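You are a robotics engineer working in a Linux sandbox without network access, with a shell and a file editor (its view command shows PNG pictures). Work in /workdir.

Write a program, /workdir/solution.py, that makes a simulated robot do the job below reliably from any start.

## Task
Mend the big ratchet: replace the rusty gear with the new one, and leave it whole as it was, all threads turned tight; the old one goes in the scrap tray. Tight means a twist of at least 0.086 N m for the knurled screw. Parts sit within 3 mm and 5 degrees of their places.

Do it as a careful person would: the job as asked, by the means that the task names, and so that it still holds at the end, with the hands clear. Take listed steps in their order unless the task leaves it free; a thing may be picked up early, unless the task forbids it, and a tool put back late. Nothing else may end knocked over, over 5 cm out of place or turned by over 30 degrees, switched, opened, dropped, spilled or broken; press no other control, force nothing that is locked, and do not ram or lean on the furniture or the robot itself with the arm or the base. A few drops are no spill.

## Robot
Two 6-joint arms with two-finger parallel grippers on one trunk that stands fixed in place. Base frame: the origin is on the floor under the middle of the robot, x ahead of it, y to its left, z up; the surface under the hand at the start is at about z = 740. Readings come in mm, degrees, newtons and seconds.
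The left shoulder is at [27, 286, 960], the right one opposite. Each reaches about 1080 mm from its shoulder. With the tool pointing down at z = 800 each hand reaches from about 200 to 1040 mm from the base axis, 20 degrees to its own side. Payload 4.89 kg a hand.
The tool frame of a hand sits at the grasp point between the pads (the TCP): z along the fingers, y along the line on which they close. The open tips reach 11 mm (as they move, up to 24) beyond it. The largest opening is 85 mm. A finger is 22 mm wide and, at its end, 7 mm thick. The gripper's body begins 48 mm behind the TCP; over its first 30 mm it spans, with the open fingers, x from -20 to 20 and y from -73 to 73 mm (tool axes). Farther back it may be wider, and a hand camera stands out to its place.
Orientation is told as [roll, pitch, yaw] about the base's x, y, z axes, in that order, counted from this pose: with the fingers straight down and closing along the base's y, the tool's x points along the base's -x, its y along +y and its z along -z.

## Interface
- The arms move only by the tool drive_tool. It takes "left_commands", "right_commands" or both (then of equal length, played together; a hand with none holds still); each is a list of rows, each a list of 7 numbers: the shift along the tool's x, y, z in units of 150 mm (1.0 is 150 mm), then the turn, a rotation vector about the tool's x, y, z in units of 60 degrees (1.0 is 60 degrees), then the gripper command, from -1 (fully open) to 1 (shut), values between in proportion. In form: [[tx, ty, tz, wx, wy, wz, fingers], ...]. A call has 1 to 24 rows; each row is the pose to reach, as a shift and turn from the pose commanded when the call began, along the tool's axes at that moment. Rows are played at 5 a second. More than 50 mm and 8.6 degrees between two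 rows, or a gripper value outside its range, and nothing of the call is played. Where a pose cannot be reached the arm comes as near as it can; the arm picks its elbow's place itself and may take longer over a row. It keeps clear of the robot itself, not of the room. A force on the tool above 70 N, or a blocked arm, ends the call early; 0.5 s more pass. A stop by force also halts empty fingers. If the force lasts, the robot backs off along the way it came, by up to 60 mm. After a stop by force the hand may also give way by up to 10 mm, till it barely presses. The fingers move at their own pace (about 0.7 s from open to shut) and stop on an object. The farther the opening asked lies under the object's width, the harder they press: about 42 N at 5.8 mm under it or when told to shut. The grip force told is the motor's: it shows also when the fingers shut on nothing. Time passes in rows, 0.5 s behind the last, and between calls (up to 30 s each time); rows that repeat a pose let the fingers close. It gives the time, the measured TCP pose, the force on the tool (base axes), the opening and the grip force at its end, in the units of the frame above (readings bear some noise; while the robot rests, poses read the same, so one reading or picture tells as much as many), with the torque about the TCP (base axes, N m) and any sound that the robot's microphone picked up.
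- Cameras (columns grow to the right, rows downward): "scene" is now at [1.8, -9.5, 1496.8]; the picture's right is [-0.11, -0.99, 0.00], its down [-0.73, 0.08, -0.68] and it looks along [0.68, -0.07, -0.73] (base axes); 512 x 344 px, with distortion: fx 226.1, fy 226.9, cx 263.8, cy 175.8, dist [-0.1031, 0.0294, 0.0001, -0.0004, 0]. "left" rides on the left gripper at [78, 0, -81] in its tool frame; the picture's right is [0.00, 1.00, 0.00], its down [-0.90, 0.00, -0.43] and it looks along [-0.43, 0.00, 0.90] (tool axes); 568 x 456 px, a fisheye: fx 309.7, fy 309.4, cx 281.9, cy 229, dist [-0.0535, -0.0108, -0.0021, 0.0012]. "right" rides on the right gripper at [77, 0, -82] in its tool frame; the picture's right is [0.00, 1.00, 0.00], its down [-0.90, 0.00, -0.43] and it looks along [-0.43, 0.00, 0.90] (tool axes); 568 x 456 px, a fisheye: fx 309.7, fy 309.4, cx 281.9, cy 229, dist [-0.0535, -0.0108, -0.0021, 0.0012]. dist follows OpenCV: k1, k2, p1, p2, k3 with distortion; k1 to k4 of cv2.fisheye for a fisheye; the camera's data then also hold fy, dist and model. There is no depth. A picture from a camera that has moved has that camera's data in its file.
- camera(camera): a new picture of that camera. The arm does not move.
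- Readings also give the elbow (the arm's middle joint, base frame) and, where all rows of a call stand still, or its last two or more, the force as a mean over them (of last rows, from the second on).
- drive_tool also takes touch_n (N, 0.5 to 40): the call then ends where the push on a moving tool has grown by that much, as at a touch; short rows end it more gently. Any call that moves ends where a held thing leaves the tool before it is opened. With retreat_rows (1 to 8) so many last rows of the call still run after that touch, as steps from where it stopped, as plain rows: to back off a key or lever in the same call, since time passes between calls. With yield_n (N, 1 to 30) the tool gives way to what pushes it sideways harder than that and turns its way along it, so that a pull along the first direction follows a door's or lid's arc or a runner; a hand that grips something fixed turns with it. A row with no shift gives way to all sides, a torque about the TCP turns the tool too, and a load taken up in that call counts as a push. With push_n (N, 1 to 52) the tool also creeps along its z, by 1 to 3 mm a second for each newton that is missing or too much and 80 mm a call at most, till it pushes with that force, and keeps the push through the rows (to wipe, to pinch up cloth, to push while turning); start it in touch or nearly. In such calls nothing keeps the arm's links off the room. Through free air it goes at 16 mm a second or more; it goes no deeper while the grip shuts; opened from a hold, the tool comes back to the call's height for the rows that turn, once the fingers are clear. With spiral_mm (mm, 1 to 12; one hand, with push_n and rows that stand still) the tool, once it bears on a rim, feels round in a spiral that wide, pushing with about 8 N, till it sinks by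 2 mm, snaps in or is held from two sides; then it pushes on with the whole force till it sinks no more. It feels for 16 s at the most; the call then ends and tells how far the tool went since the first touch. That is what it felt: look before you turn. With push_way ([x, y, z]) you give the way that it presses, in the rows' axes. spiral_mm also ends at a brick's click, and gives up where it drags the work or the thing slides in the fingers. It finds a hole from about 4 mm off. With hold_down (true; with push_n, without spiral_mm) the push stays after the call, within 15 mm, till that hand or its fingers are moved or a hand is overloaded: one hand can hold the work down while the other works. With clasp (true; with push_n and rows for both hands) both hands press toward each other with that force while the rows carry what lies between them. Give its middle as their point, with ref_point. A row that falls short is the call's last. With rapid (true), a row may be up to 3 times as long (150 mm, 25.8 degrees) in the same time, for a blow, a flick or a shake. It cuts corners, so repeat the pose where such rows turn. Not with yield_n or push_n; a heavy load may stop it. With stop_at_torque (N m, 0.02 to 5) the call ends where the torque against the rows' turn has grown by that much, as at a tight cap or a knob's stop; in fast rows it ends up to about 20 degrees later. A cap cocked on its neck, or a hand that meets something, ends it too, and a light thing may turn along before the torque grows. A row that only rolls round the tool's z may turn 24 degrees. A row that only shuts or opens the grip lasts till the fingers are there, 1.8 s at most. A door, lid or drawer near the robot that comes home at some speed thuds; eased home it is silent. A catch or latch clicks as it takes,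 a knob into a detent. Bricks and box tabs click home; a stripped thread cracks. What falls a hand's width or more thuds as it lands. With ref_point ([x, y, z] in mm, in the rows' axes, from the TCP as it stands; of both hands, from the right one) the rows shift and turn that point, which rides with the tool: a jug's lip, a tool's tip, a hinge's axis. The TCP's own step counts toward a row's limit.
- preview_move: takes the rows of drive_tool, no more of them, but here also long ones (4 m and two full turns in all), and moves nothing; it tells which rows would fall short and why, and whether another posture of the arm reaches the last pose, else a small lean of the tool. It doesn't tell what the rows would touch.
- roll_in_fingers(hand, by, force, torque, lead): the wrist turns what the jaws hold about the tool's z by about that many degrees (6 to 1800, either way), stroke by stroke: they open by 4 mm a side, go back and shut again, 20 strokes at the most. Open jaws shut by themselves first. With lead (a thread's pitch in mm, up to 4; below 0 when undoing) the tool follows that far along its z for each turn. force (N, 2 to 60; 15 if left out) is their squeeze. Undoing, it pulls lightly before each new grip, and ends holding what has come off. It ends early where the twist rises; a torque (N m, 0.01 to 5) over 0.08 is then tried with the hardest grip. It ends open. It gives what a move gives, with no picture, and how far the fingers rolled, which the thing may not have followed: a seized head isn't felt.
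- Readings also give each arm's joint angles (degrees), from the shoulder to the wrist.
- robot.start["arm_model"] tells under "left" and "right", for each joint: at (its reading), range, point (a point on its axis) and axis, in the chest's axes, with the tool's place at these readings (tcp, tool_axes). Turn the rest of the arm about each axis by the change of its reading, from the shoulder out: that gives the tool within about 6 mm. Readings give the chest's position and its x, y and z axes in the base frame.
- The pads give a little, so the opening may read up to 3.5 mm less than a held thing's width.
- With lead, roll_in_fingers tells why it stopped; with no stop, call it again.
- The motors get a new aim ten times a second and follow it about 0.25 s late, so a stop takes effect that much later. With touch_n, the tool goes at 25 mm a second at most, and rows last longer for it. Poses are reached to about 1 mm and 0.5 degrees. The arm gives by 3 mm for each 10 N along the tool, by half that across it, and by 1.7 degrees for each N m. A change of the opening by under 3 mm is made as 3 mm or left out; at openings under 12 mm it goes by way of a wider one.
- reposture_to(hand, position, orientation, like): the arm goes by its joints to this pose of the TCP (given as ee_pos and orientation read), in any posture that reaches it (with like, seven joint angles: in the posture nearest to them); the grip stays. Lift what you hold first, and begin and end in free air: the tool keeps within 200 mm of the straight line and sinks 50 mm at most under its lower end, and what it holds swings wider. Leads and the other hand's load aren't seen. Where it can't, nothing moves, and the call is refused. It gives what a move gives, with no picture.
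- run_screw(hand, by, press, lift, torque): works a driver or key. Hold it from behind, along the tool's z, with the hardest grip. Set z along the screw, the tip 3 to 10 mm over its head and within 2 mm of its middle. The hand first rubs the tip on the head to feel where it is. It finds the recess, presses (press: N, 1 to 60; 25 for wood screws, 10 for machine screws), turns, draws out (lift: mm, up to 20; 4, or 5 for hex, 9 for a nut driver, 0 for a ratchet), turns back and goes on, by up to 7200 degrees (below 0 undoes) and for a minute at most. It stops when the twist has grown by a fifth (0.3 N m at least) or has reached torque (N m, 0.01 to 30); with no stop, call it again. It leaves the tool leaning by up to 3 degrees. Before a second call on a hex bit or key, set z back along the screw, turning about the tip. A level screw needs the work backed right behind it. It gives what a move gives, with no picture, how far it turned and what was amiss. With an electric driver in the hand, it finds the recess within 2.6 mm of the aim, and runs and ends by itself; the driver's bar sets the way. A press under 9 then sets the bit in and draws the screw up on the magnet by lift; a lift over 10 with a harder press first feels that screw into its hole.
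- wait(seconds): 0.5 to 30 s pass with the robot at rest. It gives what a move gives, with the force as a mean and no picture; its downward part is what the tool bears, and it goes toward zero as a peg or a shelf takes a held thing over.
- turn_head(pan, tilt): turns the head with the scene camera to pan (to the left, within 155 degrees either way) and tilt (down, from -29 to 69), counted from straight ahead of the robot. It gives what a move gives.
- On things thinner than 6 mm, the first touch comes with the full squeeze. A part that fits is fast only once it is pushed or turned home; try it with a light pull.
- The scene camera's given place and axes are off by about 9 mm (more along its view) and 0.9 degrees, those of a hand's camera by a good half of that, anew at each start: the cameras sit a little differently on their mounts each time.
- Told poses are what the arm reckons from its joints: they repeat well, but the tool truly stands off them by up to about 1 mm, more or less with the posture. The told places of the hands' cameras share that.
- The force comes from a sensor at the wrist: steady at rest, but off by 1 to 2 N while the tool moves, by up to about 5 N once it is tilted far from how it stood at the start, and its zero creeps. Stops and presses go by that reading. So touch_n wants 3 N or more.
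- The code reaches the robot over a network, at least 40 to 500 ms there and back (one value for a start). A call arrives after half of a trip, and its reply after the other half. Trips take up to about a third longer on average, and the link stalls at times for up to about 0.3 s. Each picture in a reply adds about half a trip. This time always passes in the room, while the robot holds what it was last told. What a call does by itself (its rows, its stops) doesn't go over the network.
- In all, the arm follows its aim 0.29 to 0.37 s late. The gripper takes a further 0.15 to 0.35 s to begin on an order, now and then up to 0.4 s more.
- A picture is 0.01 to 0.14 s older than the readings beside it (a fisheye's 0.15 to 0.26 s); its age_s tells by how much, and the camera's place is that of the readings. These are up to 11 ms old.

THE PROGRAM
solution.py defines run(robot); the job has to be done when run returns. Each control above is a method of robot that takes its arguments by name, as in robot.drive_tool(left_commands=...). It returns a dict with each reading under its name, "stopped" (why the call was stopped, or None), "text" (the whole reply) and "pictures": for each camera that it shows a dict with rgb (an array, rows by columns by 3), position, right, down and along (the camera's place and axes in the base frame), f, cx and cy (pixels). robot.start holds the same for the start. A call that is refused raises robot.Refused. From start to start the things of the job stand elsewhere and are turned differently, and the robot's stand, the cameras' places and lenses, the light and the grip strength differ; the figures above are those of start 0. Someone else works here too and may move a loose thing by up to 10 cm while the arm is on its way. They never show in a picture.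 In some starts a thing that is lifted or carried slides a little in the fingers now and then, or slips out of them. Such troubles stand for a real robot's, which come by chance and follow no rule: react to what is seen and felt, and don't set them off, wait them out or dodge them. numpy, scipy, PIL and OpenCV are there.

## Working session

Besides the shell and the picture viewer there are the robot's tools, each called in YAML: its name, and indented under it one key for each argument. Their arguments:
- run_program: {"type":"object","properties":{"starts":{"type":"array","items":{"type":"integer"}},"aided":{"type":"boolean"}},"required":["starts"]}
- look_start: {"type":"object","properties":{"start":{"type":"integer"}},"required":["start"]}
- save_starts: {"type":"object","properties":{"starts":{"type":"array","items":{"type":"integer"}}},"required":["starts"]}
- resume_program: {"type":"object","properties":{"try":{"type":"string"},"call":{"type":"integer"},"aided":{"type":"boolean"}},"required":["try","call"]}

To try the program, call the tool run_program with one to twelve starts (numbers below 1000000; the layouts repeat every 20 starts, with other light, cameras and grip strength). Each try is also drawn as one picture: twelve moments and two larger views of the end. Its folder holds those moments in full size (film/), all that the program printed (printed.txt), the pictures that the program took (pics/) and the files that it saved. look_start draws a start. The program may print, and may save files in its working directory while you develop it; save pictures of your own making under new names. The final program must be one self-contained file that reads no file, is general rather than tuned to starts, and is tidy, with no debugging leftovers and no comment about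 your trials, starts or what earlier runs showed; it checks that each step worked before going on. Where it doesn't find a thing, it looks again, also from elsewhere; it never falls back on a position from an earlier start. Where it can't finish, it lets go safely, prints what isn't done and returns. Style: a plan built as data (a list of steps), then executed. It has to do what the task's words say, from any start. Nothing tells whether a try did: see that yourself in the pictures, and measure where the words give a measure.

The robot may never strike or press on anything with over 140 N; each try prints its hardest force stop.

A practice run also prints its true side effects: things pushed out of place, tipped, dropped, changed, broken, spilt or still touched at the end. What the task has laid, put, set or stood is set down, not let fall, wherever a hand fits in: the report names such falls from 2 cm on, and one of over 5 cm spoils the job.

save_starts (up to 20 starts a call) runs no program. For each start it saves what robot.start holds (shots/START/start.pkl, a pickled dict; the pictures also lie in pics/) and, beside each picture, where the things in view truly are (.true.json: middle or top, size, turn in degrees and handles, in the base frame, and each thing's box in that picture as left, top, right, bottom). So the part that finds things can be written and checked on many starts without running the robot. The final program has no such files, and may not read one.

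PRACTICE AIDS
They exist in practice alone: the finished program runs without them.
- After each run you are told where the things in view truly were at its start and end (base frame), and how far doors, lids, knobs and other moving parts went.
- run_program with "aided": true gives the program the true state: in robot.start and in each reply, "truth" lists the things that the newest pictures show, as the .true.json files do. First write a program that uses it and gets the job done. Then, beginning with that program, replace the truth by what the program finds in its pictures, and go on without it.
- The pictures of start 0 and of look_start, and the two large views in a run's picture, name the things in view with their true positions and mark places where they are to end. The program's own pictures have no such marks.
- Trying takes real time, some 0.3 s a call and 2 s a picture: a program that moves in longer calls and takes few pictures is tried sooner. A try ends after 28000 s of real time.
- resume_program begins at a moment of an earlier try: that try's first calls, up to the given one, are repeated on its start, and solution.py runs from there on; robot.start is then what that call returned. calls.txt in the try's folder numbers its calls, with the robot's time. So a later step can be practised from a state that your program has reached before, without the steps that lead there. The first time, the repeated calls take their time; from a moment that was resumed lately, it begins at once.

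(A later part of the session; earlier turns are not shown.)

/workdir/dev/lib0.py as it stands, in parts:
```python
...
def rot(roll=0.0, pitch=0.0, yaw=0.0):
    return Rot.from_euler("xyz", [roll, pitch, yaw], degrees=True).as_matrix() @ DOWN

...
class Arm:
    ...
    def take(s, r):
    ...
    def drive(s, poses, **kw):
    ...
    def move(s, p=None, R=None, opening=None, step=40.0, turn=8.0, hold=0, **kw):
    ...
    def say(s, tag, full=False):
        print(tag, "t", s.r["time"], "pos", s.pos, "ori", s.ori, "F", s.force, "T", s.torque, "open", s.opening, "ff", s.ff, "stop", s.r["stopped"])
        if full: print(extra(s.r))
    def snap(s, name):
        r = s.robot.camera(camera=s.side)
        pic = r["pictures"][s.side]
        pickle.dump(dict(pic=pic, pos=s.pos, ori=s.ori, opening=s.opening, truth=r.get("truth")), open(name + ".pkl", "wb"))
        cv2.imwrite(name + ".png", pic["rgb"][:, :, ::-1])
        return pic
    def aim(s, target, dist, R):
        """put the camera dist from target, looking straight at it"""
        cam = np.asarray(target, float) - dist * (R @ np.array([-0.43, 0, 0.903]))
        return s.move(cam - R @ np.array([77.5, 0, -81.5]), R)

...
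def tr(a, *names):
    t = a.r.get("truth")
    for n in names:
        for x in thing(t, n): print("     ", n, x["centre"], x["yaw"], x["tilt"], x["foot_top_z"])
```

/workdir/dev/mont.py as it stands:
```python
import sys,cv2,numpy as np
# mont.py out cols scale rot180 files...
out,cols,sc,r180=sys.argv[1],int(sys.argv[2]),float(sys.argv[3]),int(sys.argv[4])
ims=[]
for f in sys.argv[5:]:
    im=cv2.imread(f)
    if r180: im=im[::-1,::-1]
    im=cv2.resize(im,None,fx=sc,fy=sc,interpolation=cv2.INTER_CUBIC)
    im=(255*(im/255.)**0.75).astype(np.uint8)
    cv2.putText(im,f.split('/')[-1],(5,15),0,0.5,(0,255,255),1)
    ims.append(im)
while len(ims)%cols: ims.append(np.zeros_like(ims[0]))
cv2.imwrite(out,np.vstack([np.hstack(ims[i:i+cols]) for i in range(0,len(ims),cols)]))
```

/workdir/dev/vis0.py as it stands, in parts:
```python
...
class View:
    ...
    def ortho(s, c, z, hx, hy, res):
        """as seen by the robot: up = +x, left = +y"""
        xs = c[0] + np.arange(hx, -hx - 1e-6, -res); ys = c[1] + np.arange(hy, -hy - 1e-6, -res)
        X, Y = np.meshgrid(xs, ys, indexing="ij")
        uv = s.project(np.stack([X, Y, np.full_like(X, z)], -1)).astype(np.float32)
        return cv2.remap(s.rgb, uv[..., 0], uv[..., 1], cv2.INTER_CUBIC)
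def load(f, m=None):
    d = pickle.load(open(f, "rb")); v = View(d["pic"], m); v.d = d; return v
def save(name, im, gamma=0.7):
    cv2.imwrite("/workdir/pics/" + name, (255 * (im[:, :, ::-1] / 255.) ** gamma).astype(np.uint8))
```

```bash
cd /workdir/runs; cd $(ls -d * | tail -1); cut -c1-150 printed.txt | head -32; tail -1 calls.txt;  python3 ../../dev/mont.py ../../pics/m.png 3 1.15 1 grip.png held.png cover_down.png in1.png left1.png left3.png em1.png em0.png em2.png
```

```text
shut t 313.3 pos [679.3 -93.1 852.9] ori [-0.2, 0.1, 142.0] F [-0.1  0.  -0.3] T [ 0.01 -0.01 -0.04] open 16.7 ff 22.5 stop None
over t 320.6 pos [ 565.3 -311.9  804.8] ori [-0.2, -0.1, 0.4] F [ 0.3  0.2 -0.1] T [-0.03  0.05 -0.02] open 16.7 ff 23.1 stop None
      knurled screw [566.0, -312.0, 779.0] -63.0 0 [767.0, 792.0]
      knurled screw [565.0, -268.0, 761.0] -90.0 0 [749.0, 774.0]
down t 323.9 pos [ 565.1 -311.9  787. ] ori [-0.2, -0.1, 0.4] F [0.  0.  0.3] T [ 0.03  0.   -0.02] open 16.7 ff 23.3 stop stopped in row 11 (right ha
      knurled screw [566.0, -312.0, 762.0] -63.0 0 [749.0, 774.0]
      knurled screw [565.0, -268.0, 761.0] -90.0 0 [749.0, 774.0]
      screw block [565.0, -290.0, 750.0] -90.0 0 [740.0, 760.0]
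open t 325.9 pos [ 565.  -311.9  787. ] ori [-0.2, -0.1, 0.4] F [-0.1  0.2  0.3] T [-0.02  0.   -0.02] open 27.6 ff 0.1 stop None
      knurled screw [566.0, -312.0, 761.0] -63.0 0 [749.0, 774.0]
      knurled screw [565.0, -268.0, 761.0] -90.0 0 [749.0, 774.0]
      screw block [565.0, -290.0, 750.0] -90.0 0 [740.0, 760.0]
touch plate t 334.5 pos [681.7 -40.6 814. ] ori [-0.3, 0.0, -0.1] F [ 0.  -0.2  1.6] T [0.05 0.06 0.  ] open 54.9 ff 0.2 stop stopped in row 8 (right 
up t 335.5 pos [679.7 -40.4 817.5] ori [-0.3, -0.1, -0.1] F [ 0.  -0.1  0. ] T [ 0.02  0.   -0.02] open 54.9 ff 0.0 stop None
grip t 337.6 pos [679.7 -40.2 817.6] ori [-0.1, -0.1, -0.1] F [0.2 0.3 0. ] T [-0.04  0.02 -0.04] open 38.4 ff 36.8 stop None
      ratchet cover [680.0, -77.0, 797.0] -90.0 0 [790.0, 804.0]
lift t 339.2 pos [679.6 -39.9 820. ] ori [0.0, -0.1, -0.1] F [ 0.2  0.1 -2.6] T [ 0.06  0.03 -0.01] open 38.4 ff 36.1 stop None
      ratchet cover [680.0, -77.0, 799.0] -90.0 0 [792.0, 806.0]
      rusty gear [680.0, -40.0, 794.0] -90.0 0 [763.0, 826.0]
lift t 340.7 pos [679.8 -40.1 825.3] ori [0.0, -0.1, -0.1] F [ 0.  -0.1 -2.6] T [ 0.08  0.   -0.02] open 38.4 ff 36.5 stop None
      ratchet cover [680.0, -77.0, 805.0] -90.0 0 [798.0, 812.0]
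      rusty gear [680.0, -40.0, 794.0] -90.0 0 [763.0, 826.0]
lift t 342.7 pos [679.7 -40.  835.3] ori [0.0, -0.1, -0.1] F [ 0.   0.2 -2.5] T [ 0.04 -0.01 -0.02] open 38.4 ff 36.9 stop None
      ratchet cover [680.0, -77.0, 815.0] -90.0 0 [808.0, 822.0]
      rusty gear [680.0, -40.0, 794.0] -90.0 0 [763.0, 826.0]
lift t 345.2 pos [680.2 -39.9 855.3] ori [0.0, -0.1, -0.1] F [ 0.   0.  -2.7] T [ 0.08  0.01 -0.03] open 38.4 ff 36.3 stop None
      ratchet cover [680.0, -77.0, 835.0] -90.0 0 [828.0, 842.0]
      rusty gear [680.0, -40.0, 794.0] -90.0 0 [763.0, 826.0]
 [0.23, 0.07, -2.5]
down t 355.5 pos [ 449.8 -100.7  767.8] ori [0.0, -0.1, -0.1] F [ 0.   0.  -2.1] T [ 0.07  0.01 -0.01] open 38.4 ff 36.7 stop stopped in row 9 (right 
      ratchet cover [450.0, -137.0, 747.0] -90.0 0 [740.0, 754.0]
open t 357.4 pos [ 449.8 -100.7  767.9] ori [0.0, -0.1, -0.1] F [ 0.  -0.2  0.2] T [ 0.04  0.   -0.01] open 55.2 ff 0.0 stop None
156 407.0 s drive_tool
```

View /workdir/pics/m.png

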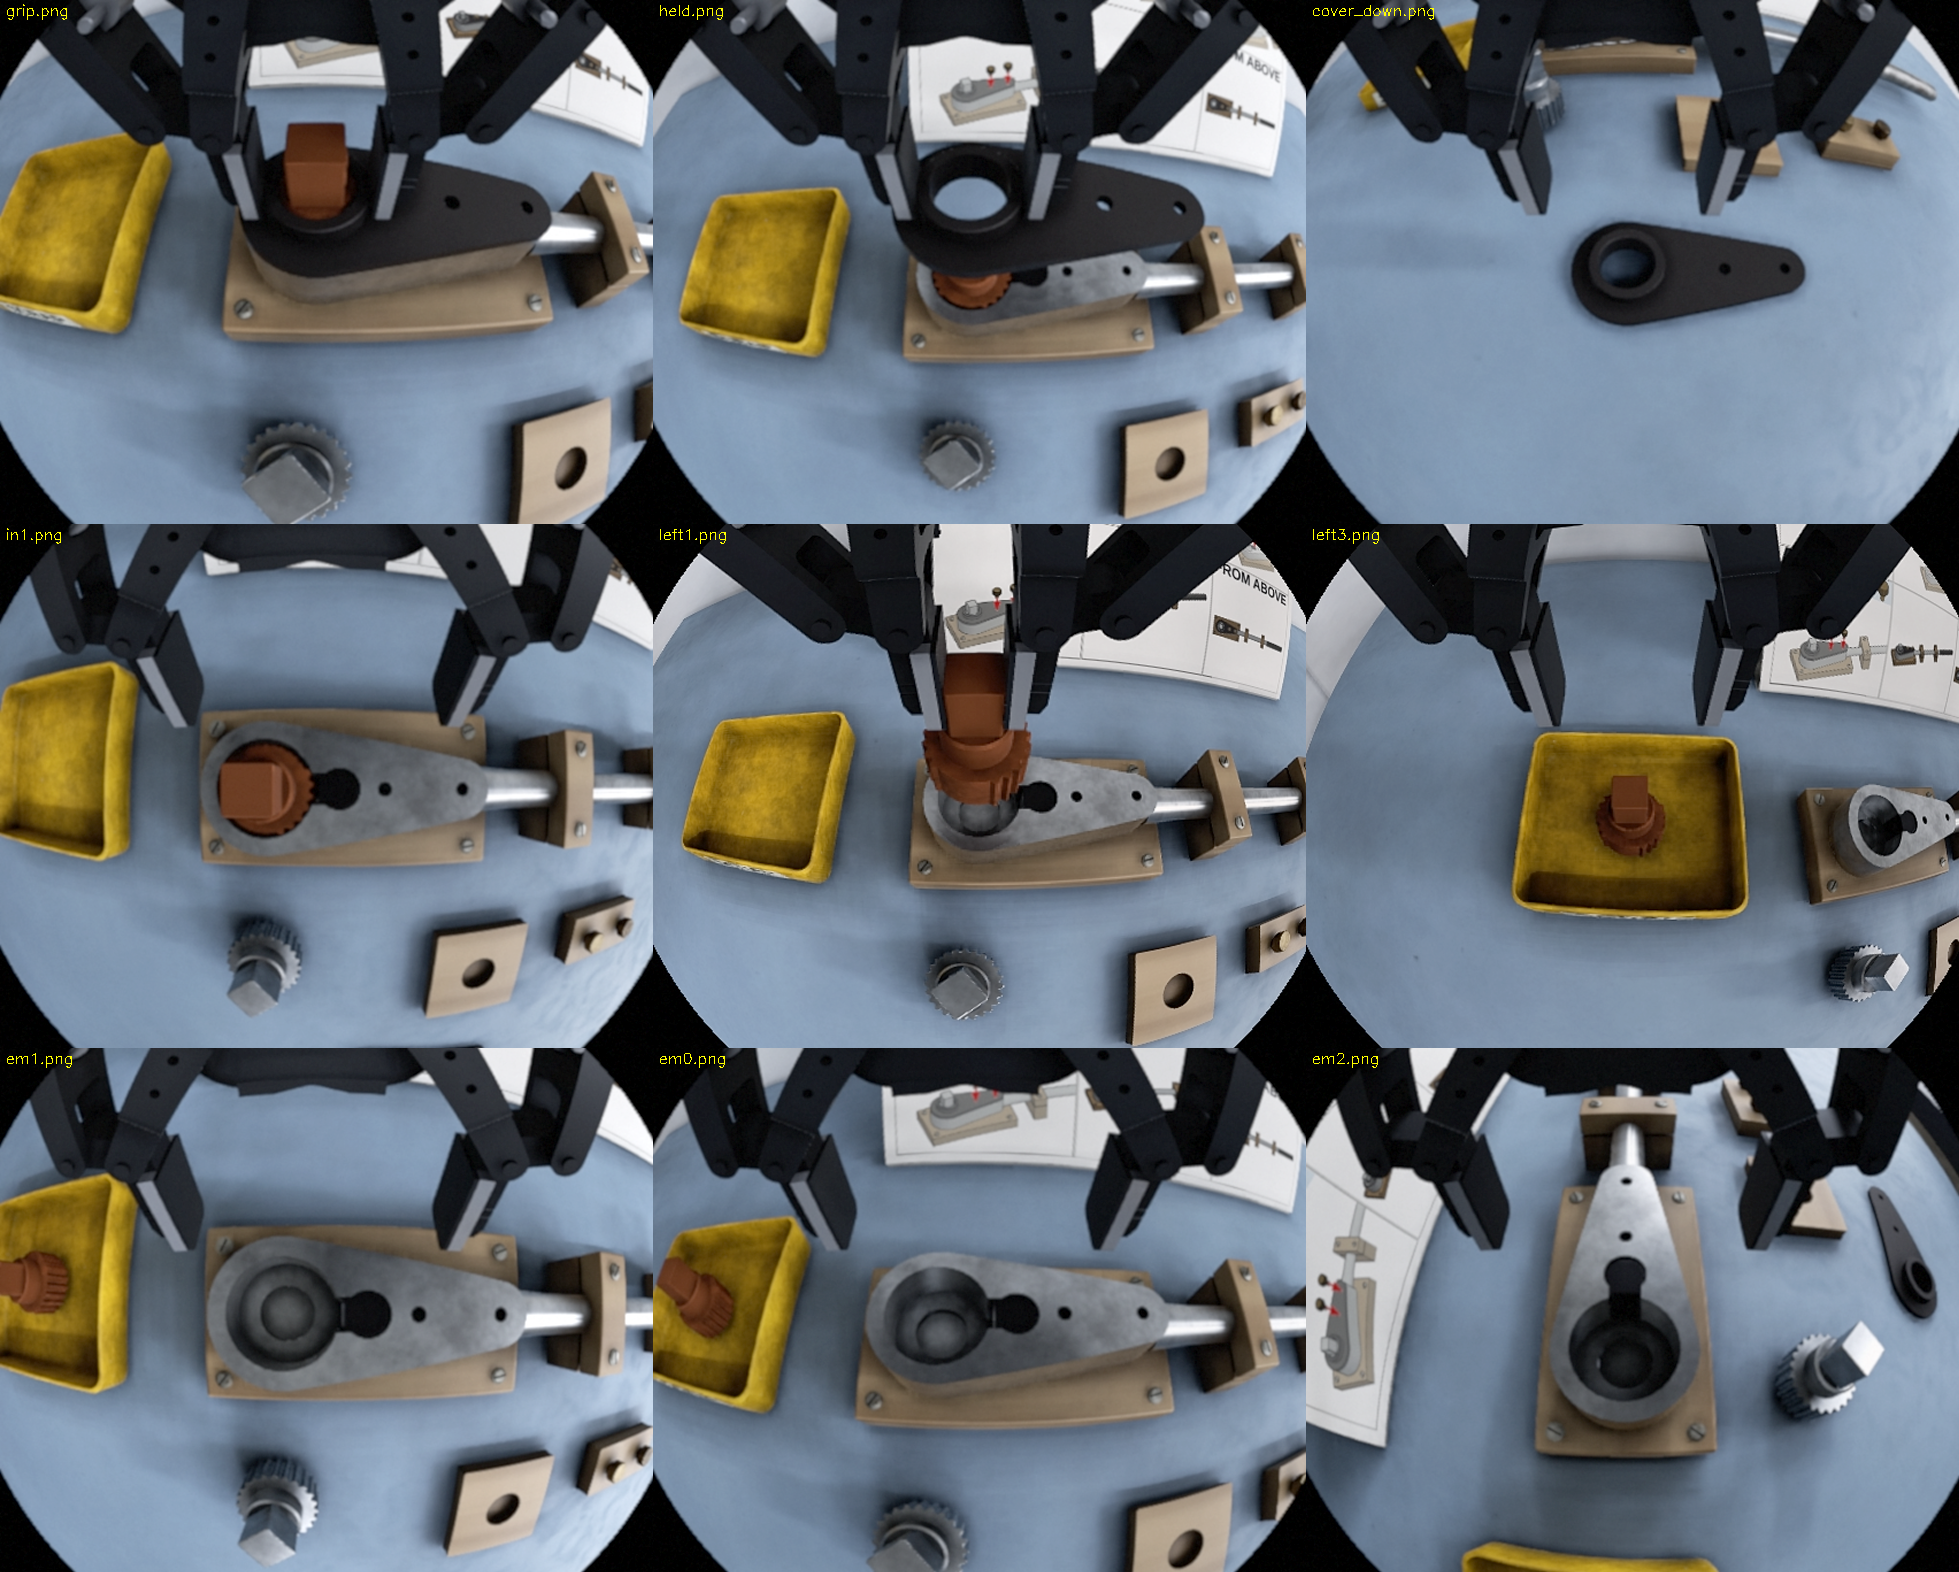

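```bash
cd /workdir/dev; cat > t3.py <<'EOF'
from vis0 import *
m=np.load('m4.npy')
def grid(im,hx,hy,res):
    im=im.copy()
    for x in range(-100,101,10):
        r=int(round((hx-x)/res))
        if 0<=r<im.shape[0]: im[r,::6]=(0,255,0) if x else (255,0,0)
    for y in range(-200,201,10):
        k=int(round((hy-y)/res))
        if 0<=k<im.shape[1]: im[::6,k]=(0,255,0) if y else (255,0,0)
    return im
ims=[]
for f,c,z in [('007_start4/em1',(680,-50),790),('007_start4/em2',(680,-50),790),('007_start4/in1',(680,-50),790),('007_start4/grip',(579,-31),768),('003_start4/new0',(579,-31),803),('007_start4/cover_down',(450,-100),754)]:
    v=load('../runs/'+f+'.pkl',m)
    ims.append(grid(v.ortho(c,z,36,40,0.125),36,40,0.125))
save('m.png',np.vstack([np.hstack(ims[i:i+3]) for i in (0,3)]),0.55)
EOF
python3 t3.py
```

```text
(no output)
```

View /workdir/pics/m.png

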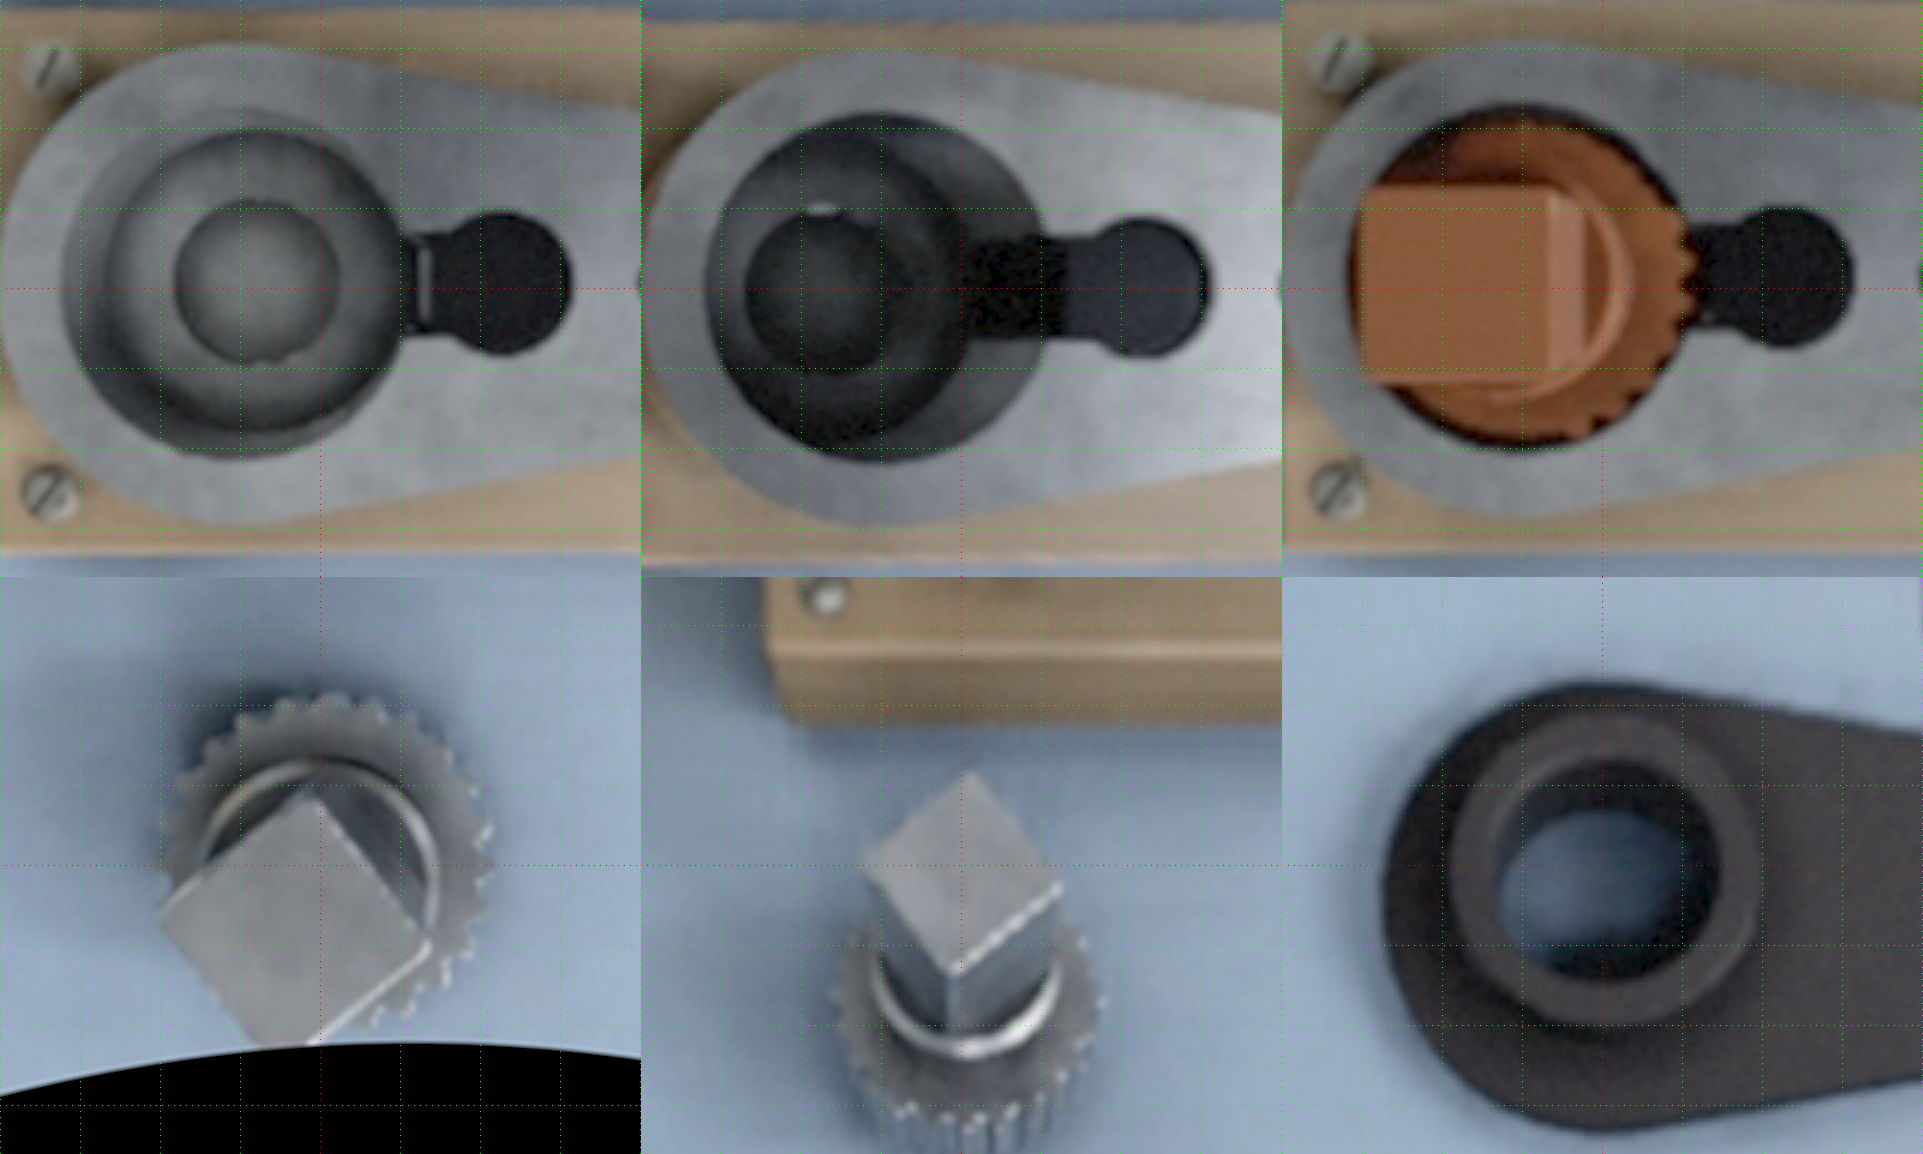

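```bash
cd /workdir/dev; cat > e6.py <<'EOF'
def run(robot):
    a = Arm(robot, "right")
    G = np.array([680, -40, 0.]); N = np.array([579, -31, 0.]); Z = np.array([0, 0, 1.])
    a.move(N + 860 * Z, rot(0, 0, 39), opening=40); a.move(N + 808 * Z, step=15); a.snap("at")
    a.move(opening=0, hold=4); a.say("grip"); tr(a, "new gear")
    a.move(N + 875 * Z, step=15); a.snap("held"); a.move(G + 875 * Z, rot(), hold=1); a.say("over"); a.snap("over"); tr(a, "new gear")
    for off in ([2.5, 0, 0], [0, -1.5, 0], [0, 0, 0]):
        a.move(G + off + 862 * Z)
        a.move(G + off + 826 * Z, step=2, touch_n=5); a.say("down %s" % off); tr(a, "new gear"); 
    a.move(opening=40, hold=3); a.say("open"); tr(a, "new gear")
    a.move(G + 880 * Z); a.snap("gearin")
    P = np.array([449.8, -100.5, 0.])
    a.move(P + 880 * Z, opening=55); a.move(P + 790 * Z); a.move(P + 768 * Z, step=8)
    a.move(opening=0, hold=4); a.say("grip"); tr(a, "ratchet cover")
    a.move(P + 875 * Z, step=20); a.move(G + 875 * Z); a.move(G + 860 * Z, hold=1); a.snap("cov_over"); tr(a, "ratchet cover")
    for off in ([2, 0, 0], [0, -1.2, 0], [0, 0, 0]):
        a.move(G + off + 857 * Z)
        a.move(G + off + 812 * Z, step=2.5, touch_n=5); a.say("down %s" % off); tr(a, "ratchet cover", "new gear")
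    a.snap("cov_on")
    a.move(opening=55, hold=3); a.say("open"); tr(a, "ratchet cover")
    a.move(G + 870 * Z); a.aim(G + [0, -70, 795], 130, rot(0, 25.5, 0)); a.snap("holes")
    a.move(G + [-60, -100, 880], rot(), opening=30)
    H = np.array([565, -312, 0.]); S = np.array([680, -93, 0.])
    a.move(H + 880 * Z); a.move(H + 800 * Z); a.move(H + 786.5 * Z, step=6)
    a.move(opening=0, hold=4); a.say("grip"); tr(a, "knurled screw")
    a.move(H + 810 * Z, step=6); a.move(H + 860 * Z); a.move(S + 860 * Z); a.move(S + 840 * Z, hold=1); a.snap("scr_over"); tr(a, "knurled screw")
    for off in ([2, 0, 0], [0, -1.2, 0], [0, 0, 0]):
        a.move(S + off + 840 * Z)
        a.move(S + off + 820 * Z, step=1.5, touch_n=4); a.say("down %s" % off); tr(a, "ratchet cover", "knurled screw")
EOF
cat lib0.py e6.py > ../solution.py
```

```text
(no output)
```

resume_program:
  try: "007_start4"
  call: 156
  aided: true

```text
start 4: the program ran to its end; ended at 488 s after 52 calls; force stops 0; side effects: ra screw0 is still touched; picture: runs/008_start4/film.png
truly, at the start (base frame, mm): new gear middle [579.0, -31.0, 771.0], turned 129.0 degrees; ratchet cover middle [680.0, -77.0, 797.0], turned -90.0 degrees; knurled screw middle [680.0, -93.0, 796.0], turned -90.0 degrees; knurled screw middle [680.0, -130.0, 796.0], turned -90.0 degrees; rusty gear middle [680.0, -40.0, 794.0], turned -90.0 degrees; scrap top [698.0, 128.0, 744.0], turned -92.0 degrees; scrap tray middle [698.0, 128.0, 756.0], turned -92.0 degrees; screw block middle [565.0, -290.0, 750.0], turned -90.0 degrees; leaflet middle [921.0, -196.0, 873.0], turned -90.0 degrees; gear block middle [555.0, -170.0, 746.0], turned -90.0 degrees
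truly, at the end (base frame, mm): new gear middle [680.0, -40.0, 795.0], turned 90.0 degrees; ratchet cover middle [680.0, -77.0, 797.0], turned -90.0 degrees; knurled screw middle [681.0, -93.0, 806.0], turned -64.0 degrees; knurled screw middle [565.0, -268.0, 761.0], turned -90.0 degrees; rusty gear middle [698.0, 128.0, 775.0], turned -90.0 degrees; scrap top [698.0, 128.0, 744.0], turned -92.0 degrees; gear block middle [555.0, -170.0, 746.0], turned -90.0 degrees; scrap tray middle [698.0, 128.0, 756.0], turned -92.0 degrees; screw block middle [565.0, -290.0, 750.0], turned -90.0 degrees; leaflet middle [921.0, -196.0, 873.0], turned -90.0 degrees
 -40.0, 795.0] 90.0 1 [763.0, 827.0]
down [0, 0, 0] t 458.1 pos [679.7 -40.4 819.1] ori [0.1, 0.2, 0.0] F [ 0.   0.2 -2.3] T [0.03 0.01 0.  ] open 38.4 ff 36.2 stop stopped in row 18 (right hand): the force on the tool changed by as much as was asked; the commanded pose now lies on the row's line, as far along as the tool got
      ratchet cover [681.0, -77.0, 798.0] -90.0 1 [790.0, 806.0]
      new gear [680.0, -40.0, 794.0] 90.0 0 [763.0, 826.0]
open t 460.2 pos [679.7 -40.4 819.3] ori [0.2, 0.2, 0.0] F [ 0.2  0.  -0.3] T [-0.01  0.02  0.  ] open 55.2 ff 0.1 stop None
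      ratchet cover [681.0, -77.0, 797.0] -90.0 0 [790.0, 804.0]
grip t 471.1 pos [ 564.5 -311.2  787.6] ori [-0.2, 0.0, 0.0] F [0.  0.1 0.5] T [-0.02 -0.02 -0.01] open 16.7 ff 37.2 stop None
      knurled screw [566.0, -311.0, 761.0] -63.0 0 [749.0, 774.0]
      knurled screw [565.0, -268.0, 761.0] -90.0 0 [749.0, 774.0]
      knurled screw [681.0, -93.0, 814.0] -63.0 0 [801.0, 827.0]
      knurled screw [565.0, -268.0, 761.0] -90.0 0 [749.0, 774.0]
down [2, 0, 0] t 480.5 pos [682.4 -92.8 833.4] ori [-0.2, 0.0, 0.0] F [0.1 0.6 0.6] T [-0.07 -0.01  0.  ] open 16.7 ff 37.1 stop stopped in row 8 (right hand): the force on the tool changed by as much as was asked; the commanded pose now lies on the row's line, as far along as the tool got
      ratchet cover [681.0, -77.0, 797.0] -90.0 0 [790.0, 804.0]
      knurled screw [683.0, -93.0, 807.0] -63.0 0 [795.0, 820.0]
      knurled screw [565.0, -268.0, 761.0] -90.0 0 [749.0, 774.0]
down [0, -1.2, 0] t 484.1 pos [679.3 -93.1 828.1] ori [-0.1, 0.0, 0.0] F [-0.1  0.3 -0.5] T [0.06 0.04 0.01] open 16.7 ff 37.4 stop stopped in row 10 (right hand): the force on the tool changed by as much as was asked; the commanded pose now lies on the row's line, as far along as the tool got
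      ratchet cover [680.0, -77.0, 797.0] -90.0 0 [790.0, 804.0]
      knurled screw [680.0, -93.0, 802.0] -64.0 0 [789.0, 814.0]
      knurled screw [565.0, -268.0, 761.0] -90.0 0 [749.0, 774.0]
down [0, 0, 0] t 487.5 pos [680.  -93.9 831.8] ori [-0.2, 0.0, 0.0] F [-0.1  0.4 -0.6] T [-0.04  0.   -0.01] open 16.7 ff 36.8 stop stopped in row 9 (right hand): the force on the tool changed by as much as was asked; the commanded pose now lies on the row's line, as far along as the tool got
      ratchet cover [680.0, -77.0, 797.0] -90.0 0 [790.0, 804.0]
      knurled screw [681.0, -93.0, 805.0] -64.0 0 [793.0, 818.0]
      knurled screw [565.0, -268.0, 761.0] -90.0 0 [749.0, 774.0]
```

```bash
cd /workdir/runs; cd $(ls -d * | tail -1); cut -c1-150 printed.txt | head -32; tail -1 calls.txt;  python3 ../../dev/mont.py ../../pics/m.png 3 1.15 1 over.png gearin.png cov_over.png cov_on.png holes.png scr_over.png
```

```text
grip t 412.7 pos [578.8 -31.  808.2] ori [0.1, 0.3, 38.6] F [0.3 0.1 0.2] T [-0.01 -0.01 -0.01] open 18.9 ff 36.2 stop None
      new gear [578.0, -31.0, 772.0] 129.0 0 [740.0, 803.0]
over t 416.6 pos [679.6 -40.3 874.7] ori [0.2, 0.2, -0.1] F [-0.1  0.4 -4. ] T [-0.05  0.   -0.01] open 18.9 ff 37.0 stop None
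      new gear [679.0, -40.0, 838.0] 90.0 0 [806.0, 870.0]
down [2.5, 0, 0] t 420.0 pos [681.6 -40.3 851.3] ori [0.3, 0.3, 0.0] F [-0.9  0.7 -2.8] T [ 0.    0.02 -0.01] open 18.9 ff 36.5 stop stopped in row 8 
      new gear [681.0, -40.0, 815.0] 90.0 0 [783.0, 846.0]
down [0, -1.5, 0] t 423.3 pos [680.7 -40.9 850.8] ori [0.3, 0.2, 0.0] F [-0.1  0.7 -4.3] T [-0.02  0.02 -0.01] open 18.9 ff 36.9 stop stopped in row 9
      new gear [680.0, -41.0, 814.0] 90.0 0 [783.0, 846.0]
down [0, 0, 0] t 428.6 pos [680.6 -40.3 831.2] ori [0.1, 0.2, 0.0] F [ 0.3  0.3 -2.9] T [ 0.02 -0.02 -0.02] open 18.9 ff 36.8 stop stopped in row 18 (
      new gear [680.0, -40.0, 795.0] 90.0 0 [763.0, 826.0]
open t 430.7 pos [680.5 -40.3 831.2] ori [0.0, 0.2, 0.0] F [ 0.1  0.1 -0.3] T [-0.02  0.01 -0.02] open 40.3 ff 0.0 stop None
      new gear [680.0, -40.0, 795.0] 90.0 0 [763.0, 826.0]
grip t 438.9 pos [ 448.8 -100.2  767.9] ori [0.0, 0.2, 0.0] F [0.7 0.7 0. ] T [0.   0.04 0.  ] open 38.4 ff 36.5 stop None
      ratchet cover [450.0, -137.0, 747.0] -90.0 0 [740.0, 754.0]
      ratchet cover [680.0, -77.0, 839.0] -90.0 0 [832.0, 846.0]
down [2, 0, 0] t 448.4 pos [680.9 -40.4 829.5] ori [0.2, 0.2, 0.0] F [ 0.   0.2 -2.4] T [0.05 0.   0.  ] open 38.4 ff 36.4 stop stopped in row 14 (rig
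      ratchet cover [682.0, -77.0, 809.0] -90.0 3 [800.0, 818.0]
      new gear [680.0, -40.0, 794.0] 90.0 0 [763.0, 826.0]
down [0, -1.2, 0] t 452.9 pos [680.5 -41.  827.3] ori [0.2, 0.3, 0.0] F [-1.5  1.1 -3.1] T [ 0.04  0.03 -0.02] open 38.4 ff 36.4 stop stopped in row 1
      ratchet cover [682.0, -77.0, 807.0] -90.0 3 [798.0, 816.0]
      new gear [681.0, -40.0, 795.0] 90.0 1 [763.0, 827.0]
down [0, 0, 0] t 458.1 pos [679.7 -40.4 819.1] ori [0.1, 0.2, 0.0] F [ 0.   0.2 -2.3] T [0.03 0.01 0.  ] open 38.4 ff 36.2 stop stopped in row 18 (rig
      ratchet cover [681.0, -77.0, 798.0] -90.0 1 [790.0, 806.0]
      new gear [680.0, -40.0, 794.0] 90.0 0 [763.0, 826.0]
open t 460.2 pos [679.7 -40.4 819.3] ori [0.2, 0.2, 0.0] F [ 0.2  0.  -0.3] T [-0.01  0.02  0.  ] open 55.2 ff 0.1 stop None
      ratchet cover [681.0, -77.0, 797.0] -90.0 0 [790.0, 804.0]
grip t 471.1 pos [ 564.5 -311.2  787.6] ori [-0.2, 0.0, 0.0] F [0.  0.1 0.5] T [-0.02 -0.02 -0.01] open 16.7 ff 37.2 stop None
      knurled screw [566.0, -311.0, 761.0] -63.0 0 [749.0, 774.0]
      knurled screw [565.0, -268.0, 761.0] -90.0 0 [749.0, 774.0]
      knurled screw [681.0, -93.0, 814.0] -63.0 0 [801.0, 827.0]
      knurled screw [565.0, -268.0, 761.0] -90.0 0 [749.0, 774.0]
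down [2, 0, 0] t 480.5 pos [682.4 -92.8 833.4] ori [-0.2, 0.0, 0.0] F [0.1 0.6 0.6] T [-0.07 -0.01  0.  ] open 16.7 ff 37.1 stop stopped in row 8 (rig
208 487.5 s drive_tool
```

View /workdir/pics/m.png

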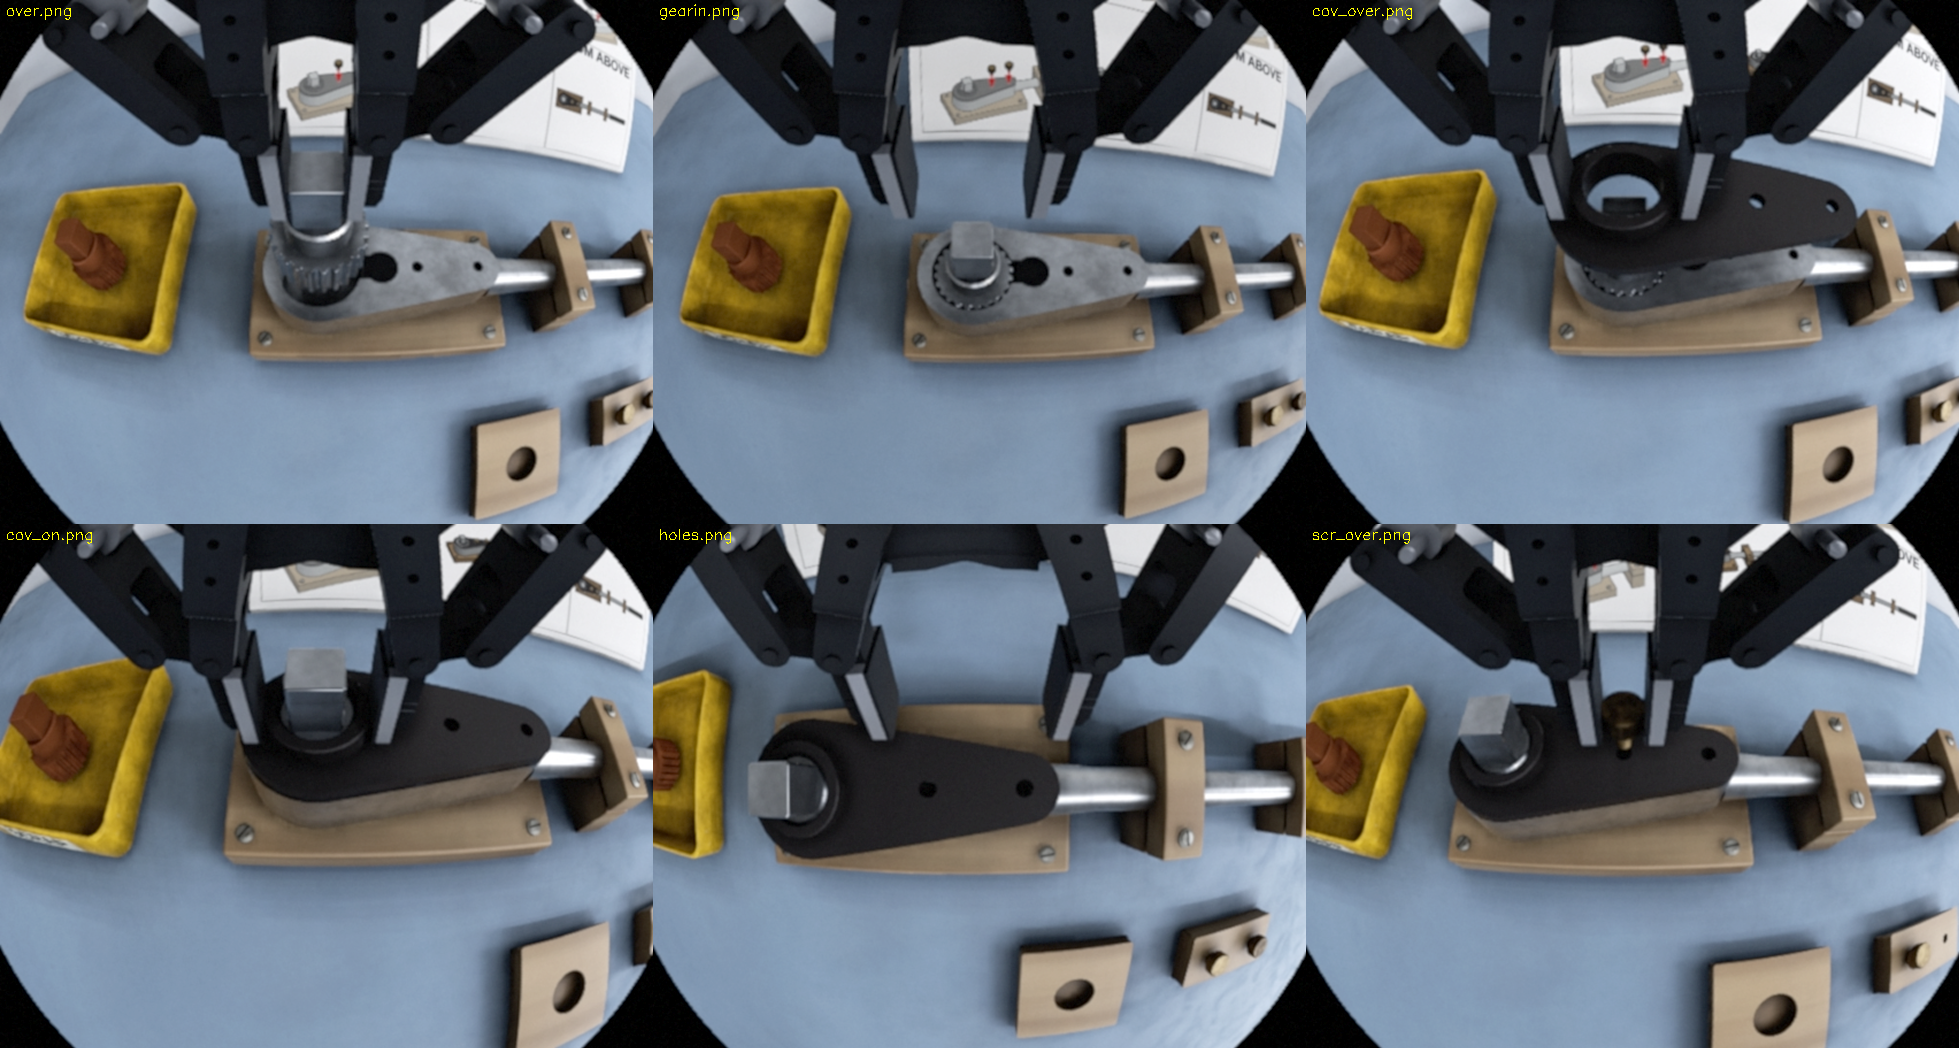

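```bash
cd /workdir/dev; cat > e7.py <<'EOF'
def run(robot):
    a = Arm(robot, "right"); Z = np.array([0, 0, 1.])
    S = np.array([680, -93, 0.])
    a.move(S + 840 * Z); a.move(S + 840 * Z, rot(0, 0, 141), hold=1); a.say("turned"); tr(a, "knurled screw")
    a.move(S + [1.8, 1, 836], hold=1); a.say("off"); tr(a, "knurled screw")
    a.drive([(a.cp, a.cR, 1.0)] * 3, push_n=6, spiral_mm=3); a.say("spiral", True); tr(a, "knurled screw", "ratchet cover")
    a.move(a.cp, hold=2); a.say("still"); 
    c = a.pos.copy()
    for k in range(9):
        n = 12
        z = c[2]
        if k == 0:
            a.drive([([*c[:2], z], rot(0, 0, 141 - 23.5 * i), 1.0) for i in range(1, n + 1)], push_n=4)
        else:
            a.move(opening=0, hold=2); a.say("grip")
            a.drive([([*c[:2], z - 0.8 * i / n], rot(0, 0, 141 - 23.5 * i), 1.0) for i in range(1, n + 1)], stop_at_torque=0.1)
        a.say("turned", True); tr(a, "knurled screw")
        if a.r["stopped"]: break
        if k == 0:
            z = a.pos[2]; a.move(a.cp + 2 * Z, hold=2); a.say("pull"); a.move([*c[:2], z])
        c[2] = a.pos[2]
        a.move(opening=25, hold=2); a.say("open")
        a.drive([(c, rot(0, 0, -141 + 23.5 * i), a.g) for i in range(1, n + 1)])
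    for k in range(3):
        r = robot.wait(seconds=1); a.take(r); a.say("wait")
EOF
cat lib0.py e7.py > ../solution.py
```

```text
(no output)
```

resume_program:
  try: "008_start4"
  call: 208
  aided: true

```text
start 4: the program ran to its end; ended at 566 s after 31 calls; force stops 0; side effects: ra screw0 is still touched; picture: runs/009_start4/film.png
truly, at the start (base frame, mm): new gear middle [579.0, -31.0, 771.0], turned 129.0 degrees; ratchet cover middle [680.0, -77.0, 797.0], turned -90.0 degrees; knurled screw middle [680.0, -93.0, 796.0], turned -90.0 degrees; knurled screw middle [680.0, -130.0, 796.0], turned -90.0 degrees; rusty gear middle [680.0, -40.0, 794.0], turned -90.0 degrees; scrap top [698.0, 128.0, 744.0], turned -92.0 degrees; scrap tray middle [698.0, 128.0, 756.0], turned -92.0 degrees; screw block middle [565.0, -290.0, 750.0], turned -90.0 degrees; leaflet middle [921.0, -196.0, 873.0], turned -90.0 degrees; gear block middle [555.0, -170.0, 746.0], turned -90.0 degrees
truly, at the end (base frame, mm): new gear middle [680.0, -40.0, 795.0], turned 90.0 degrees; ratchet cover middle [680.0, -77.0, 797.0], turned -91.0 degrees; knurled screw middle [680.0, -93.0, 797.0], turned -139.0 degrees; knurled screw middle [565.0, -268.0, 761.0], turned -90.0 degrees; rusty gear middle [698.0, 128.0, 775.0], turned -90.0 degrees; scrap top [698.0, 128.0, 744.0], turned -92.0 degrees; gear block middle [555.0, -170.0, 746.0], turned -90.0 degrees; scrap tray middle [698.0, 128.0, 756.0], turned -92.0 degrees; screw block middle [565.0, -290.0, 750.0], turned -90.0 degrees; leaflet middle [921.0, -196.0, 873.0], turned -90.0 degrees
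 of: [10.0, -330.0]
      knurled screw [680.0, -93.0, 800.0] -49.0 0 [787.0, 812.0]
      knurled screw [565.0, -268.0, 761.0] -90.0 0 [749.0, 774.0]
open t 529.9 pos [681.4 -91.7 822.5] ori [-0.1, 0.3, -141.3] F [-0.3  0.6 -0.5] T [-0.1  -0.04  0.  ] open 25.1 ff 0.1 stop None
grip t 534.8 pos [681.4 -94.3 820.7] ori [-0.2, 0.1, 141.2] F [1.2 1.7 0.3] T [-0.04 -0.02  0.  ] open 16.7 ff 37.1 stop None
turned t 538.4 pos [681.5 -91.8 820.1] ori [-0.1, 0.2, -141.1] F [ 2.5  8.4 -0.3] T [ 0.15 -0.01  0.  ] open 16.7 ff 36.8 stop None
right joints allow a turn about the tool's z of: [10.0, -330.0]
      knurled screw [680.0, -93.0, 799.0] 28.0 0 [786.0, 811.0]
      knurled screw [565.0, -268.0, 761.0] -90.0 0 [749.0, 774.0]
open t 540.5 pos [681.5 -91.8 820.1] ori [-0.1, 0.2, -141.3] F [ 0.1  0.1 -0.3] T [-0.01  0.   -0.01] open 25.1 ff 0.0 stop None
grip t 545.6 pos [681.4 -94.6 819.1] ori [0.0, 0.3, 141.2] F [ 1.2  2.  -0.5] T [-0.04 -0.03  0.  ] open 16.4 ff 36.9 stop None
turned t 549.6 pos [681.2 -91.9 818.4] ori [0.0, 0.2, -141.0] F [2.3 8.  1.1] T [-0.02  0.01  0.04] open 16.4 ff 37.2 stop None
right joints allow a turn about the tool's z of: [10.0, -330.0]
      knurled screw [680.0, -93.0, 798.0] 107.0 0 [785.0, 810.0]
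      knurled screw [565.0, -268.0, 761.0] -90.0 0 [749.0, 774.0]
open t 551.8 pos [681.2 -91.8 818.4] ori [0.0, 0.3, -141.2] F [-0.1  0.2 -0.4] T [-0.04  0.   -0.01] open 25.1 ff 0.1 stop None
grip t 556.9 pos [681.1 -94.1 818.6] ori [0.0, 0.2, 141.6] F [0.6 1.3 3.6] T [-0.05  0.07  0.  ] open 16.7 ff 36.9 stop None
turned t 561.0 pos [680.1 -92.3 818.5] ori [0.0, 0.2, -107.6] F [0.  0.6 1. ] T [ 0.01 -0.06 -0.02] open 16.7 ff 36.7 stop stopped in row 12 (right hand): the torque grew by the amount asked; the commanded pose is now the measured one
right joints allow a turn about the tool's z of: [50.0, -300.0] | stopped in row 12 (right hand): the torque grew by the amount asked; the commanded pose is now the measured one
      knurled screw [680.0, -93.0, 797.0] -139.0 0 [785.0, 810.0]
      knurled screw [565.0, -268.0, 761.0] -90.0 0 [749.0, 774.0]
wait t 562.6 pos [680.1 -92.3 818.5] ori [-0.1, 0.2, -107.6] F [-0.2  0.  -0.2] T [ 0.01 -0.02  0.01] open 16.7 ff 36.4 stop None
wait t 564.3 pos [680.1 -92.3 818.5] ori [-0.1, 0.2, -107.6] F [-0.3  0.4 -0.1] T [-0.02 -0.03  0.  ] open 16.7 ff 36.6 stop None
wait t 566.0 pos [680.1 -92.3 818.5] ori [-0.1, 0.2, -107.6] F [-0.3  0.3 -0.2] T [ 0.   -0.02  0.  ] open 16.7 ff 36.7 stop None
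```

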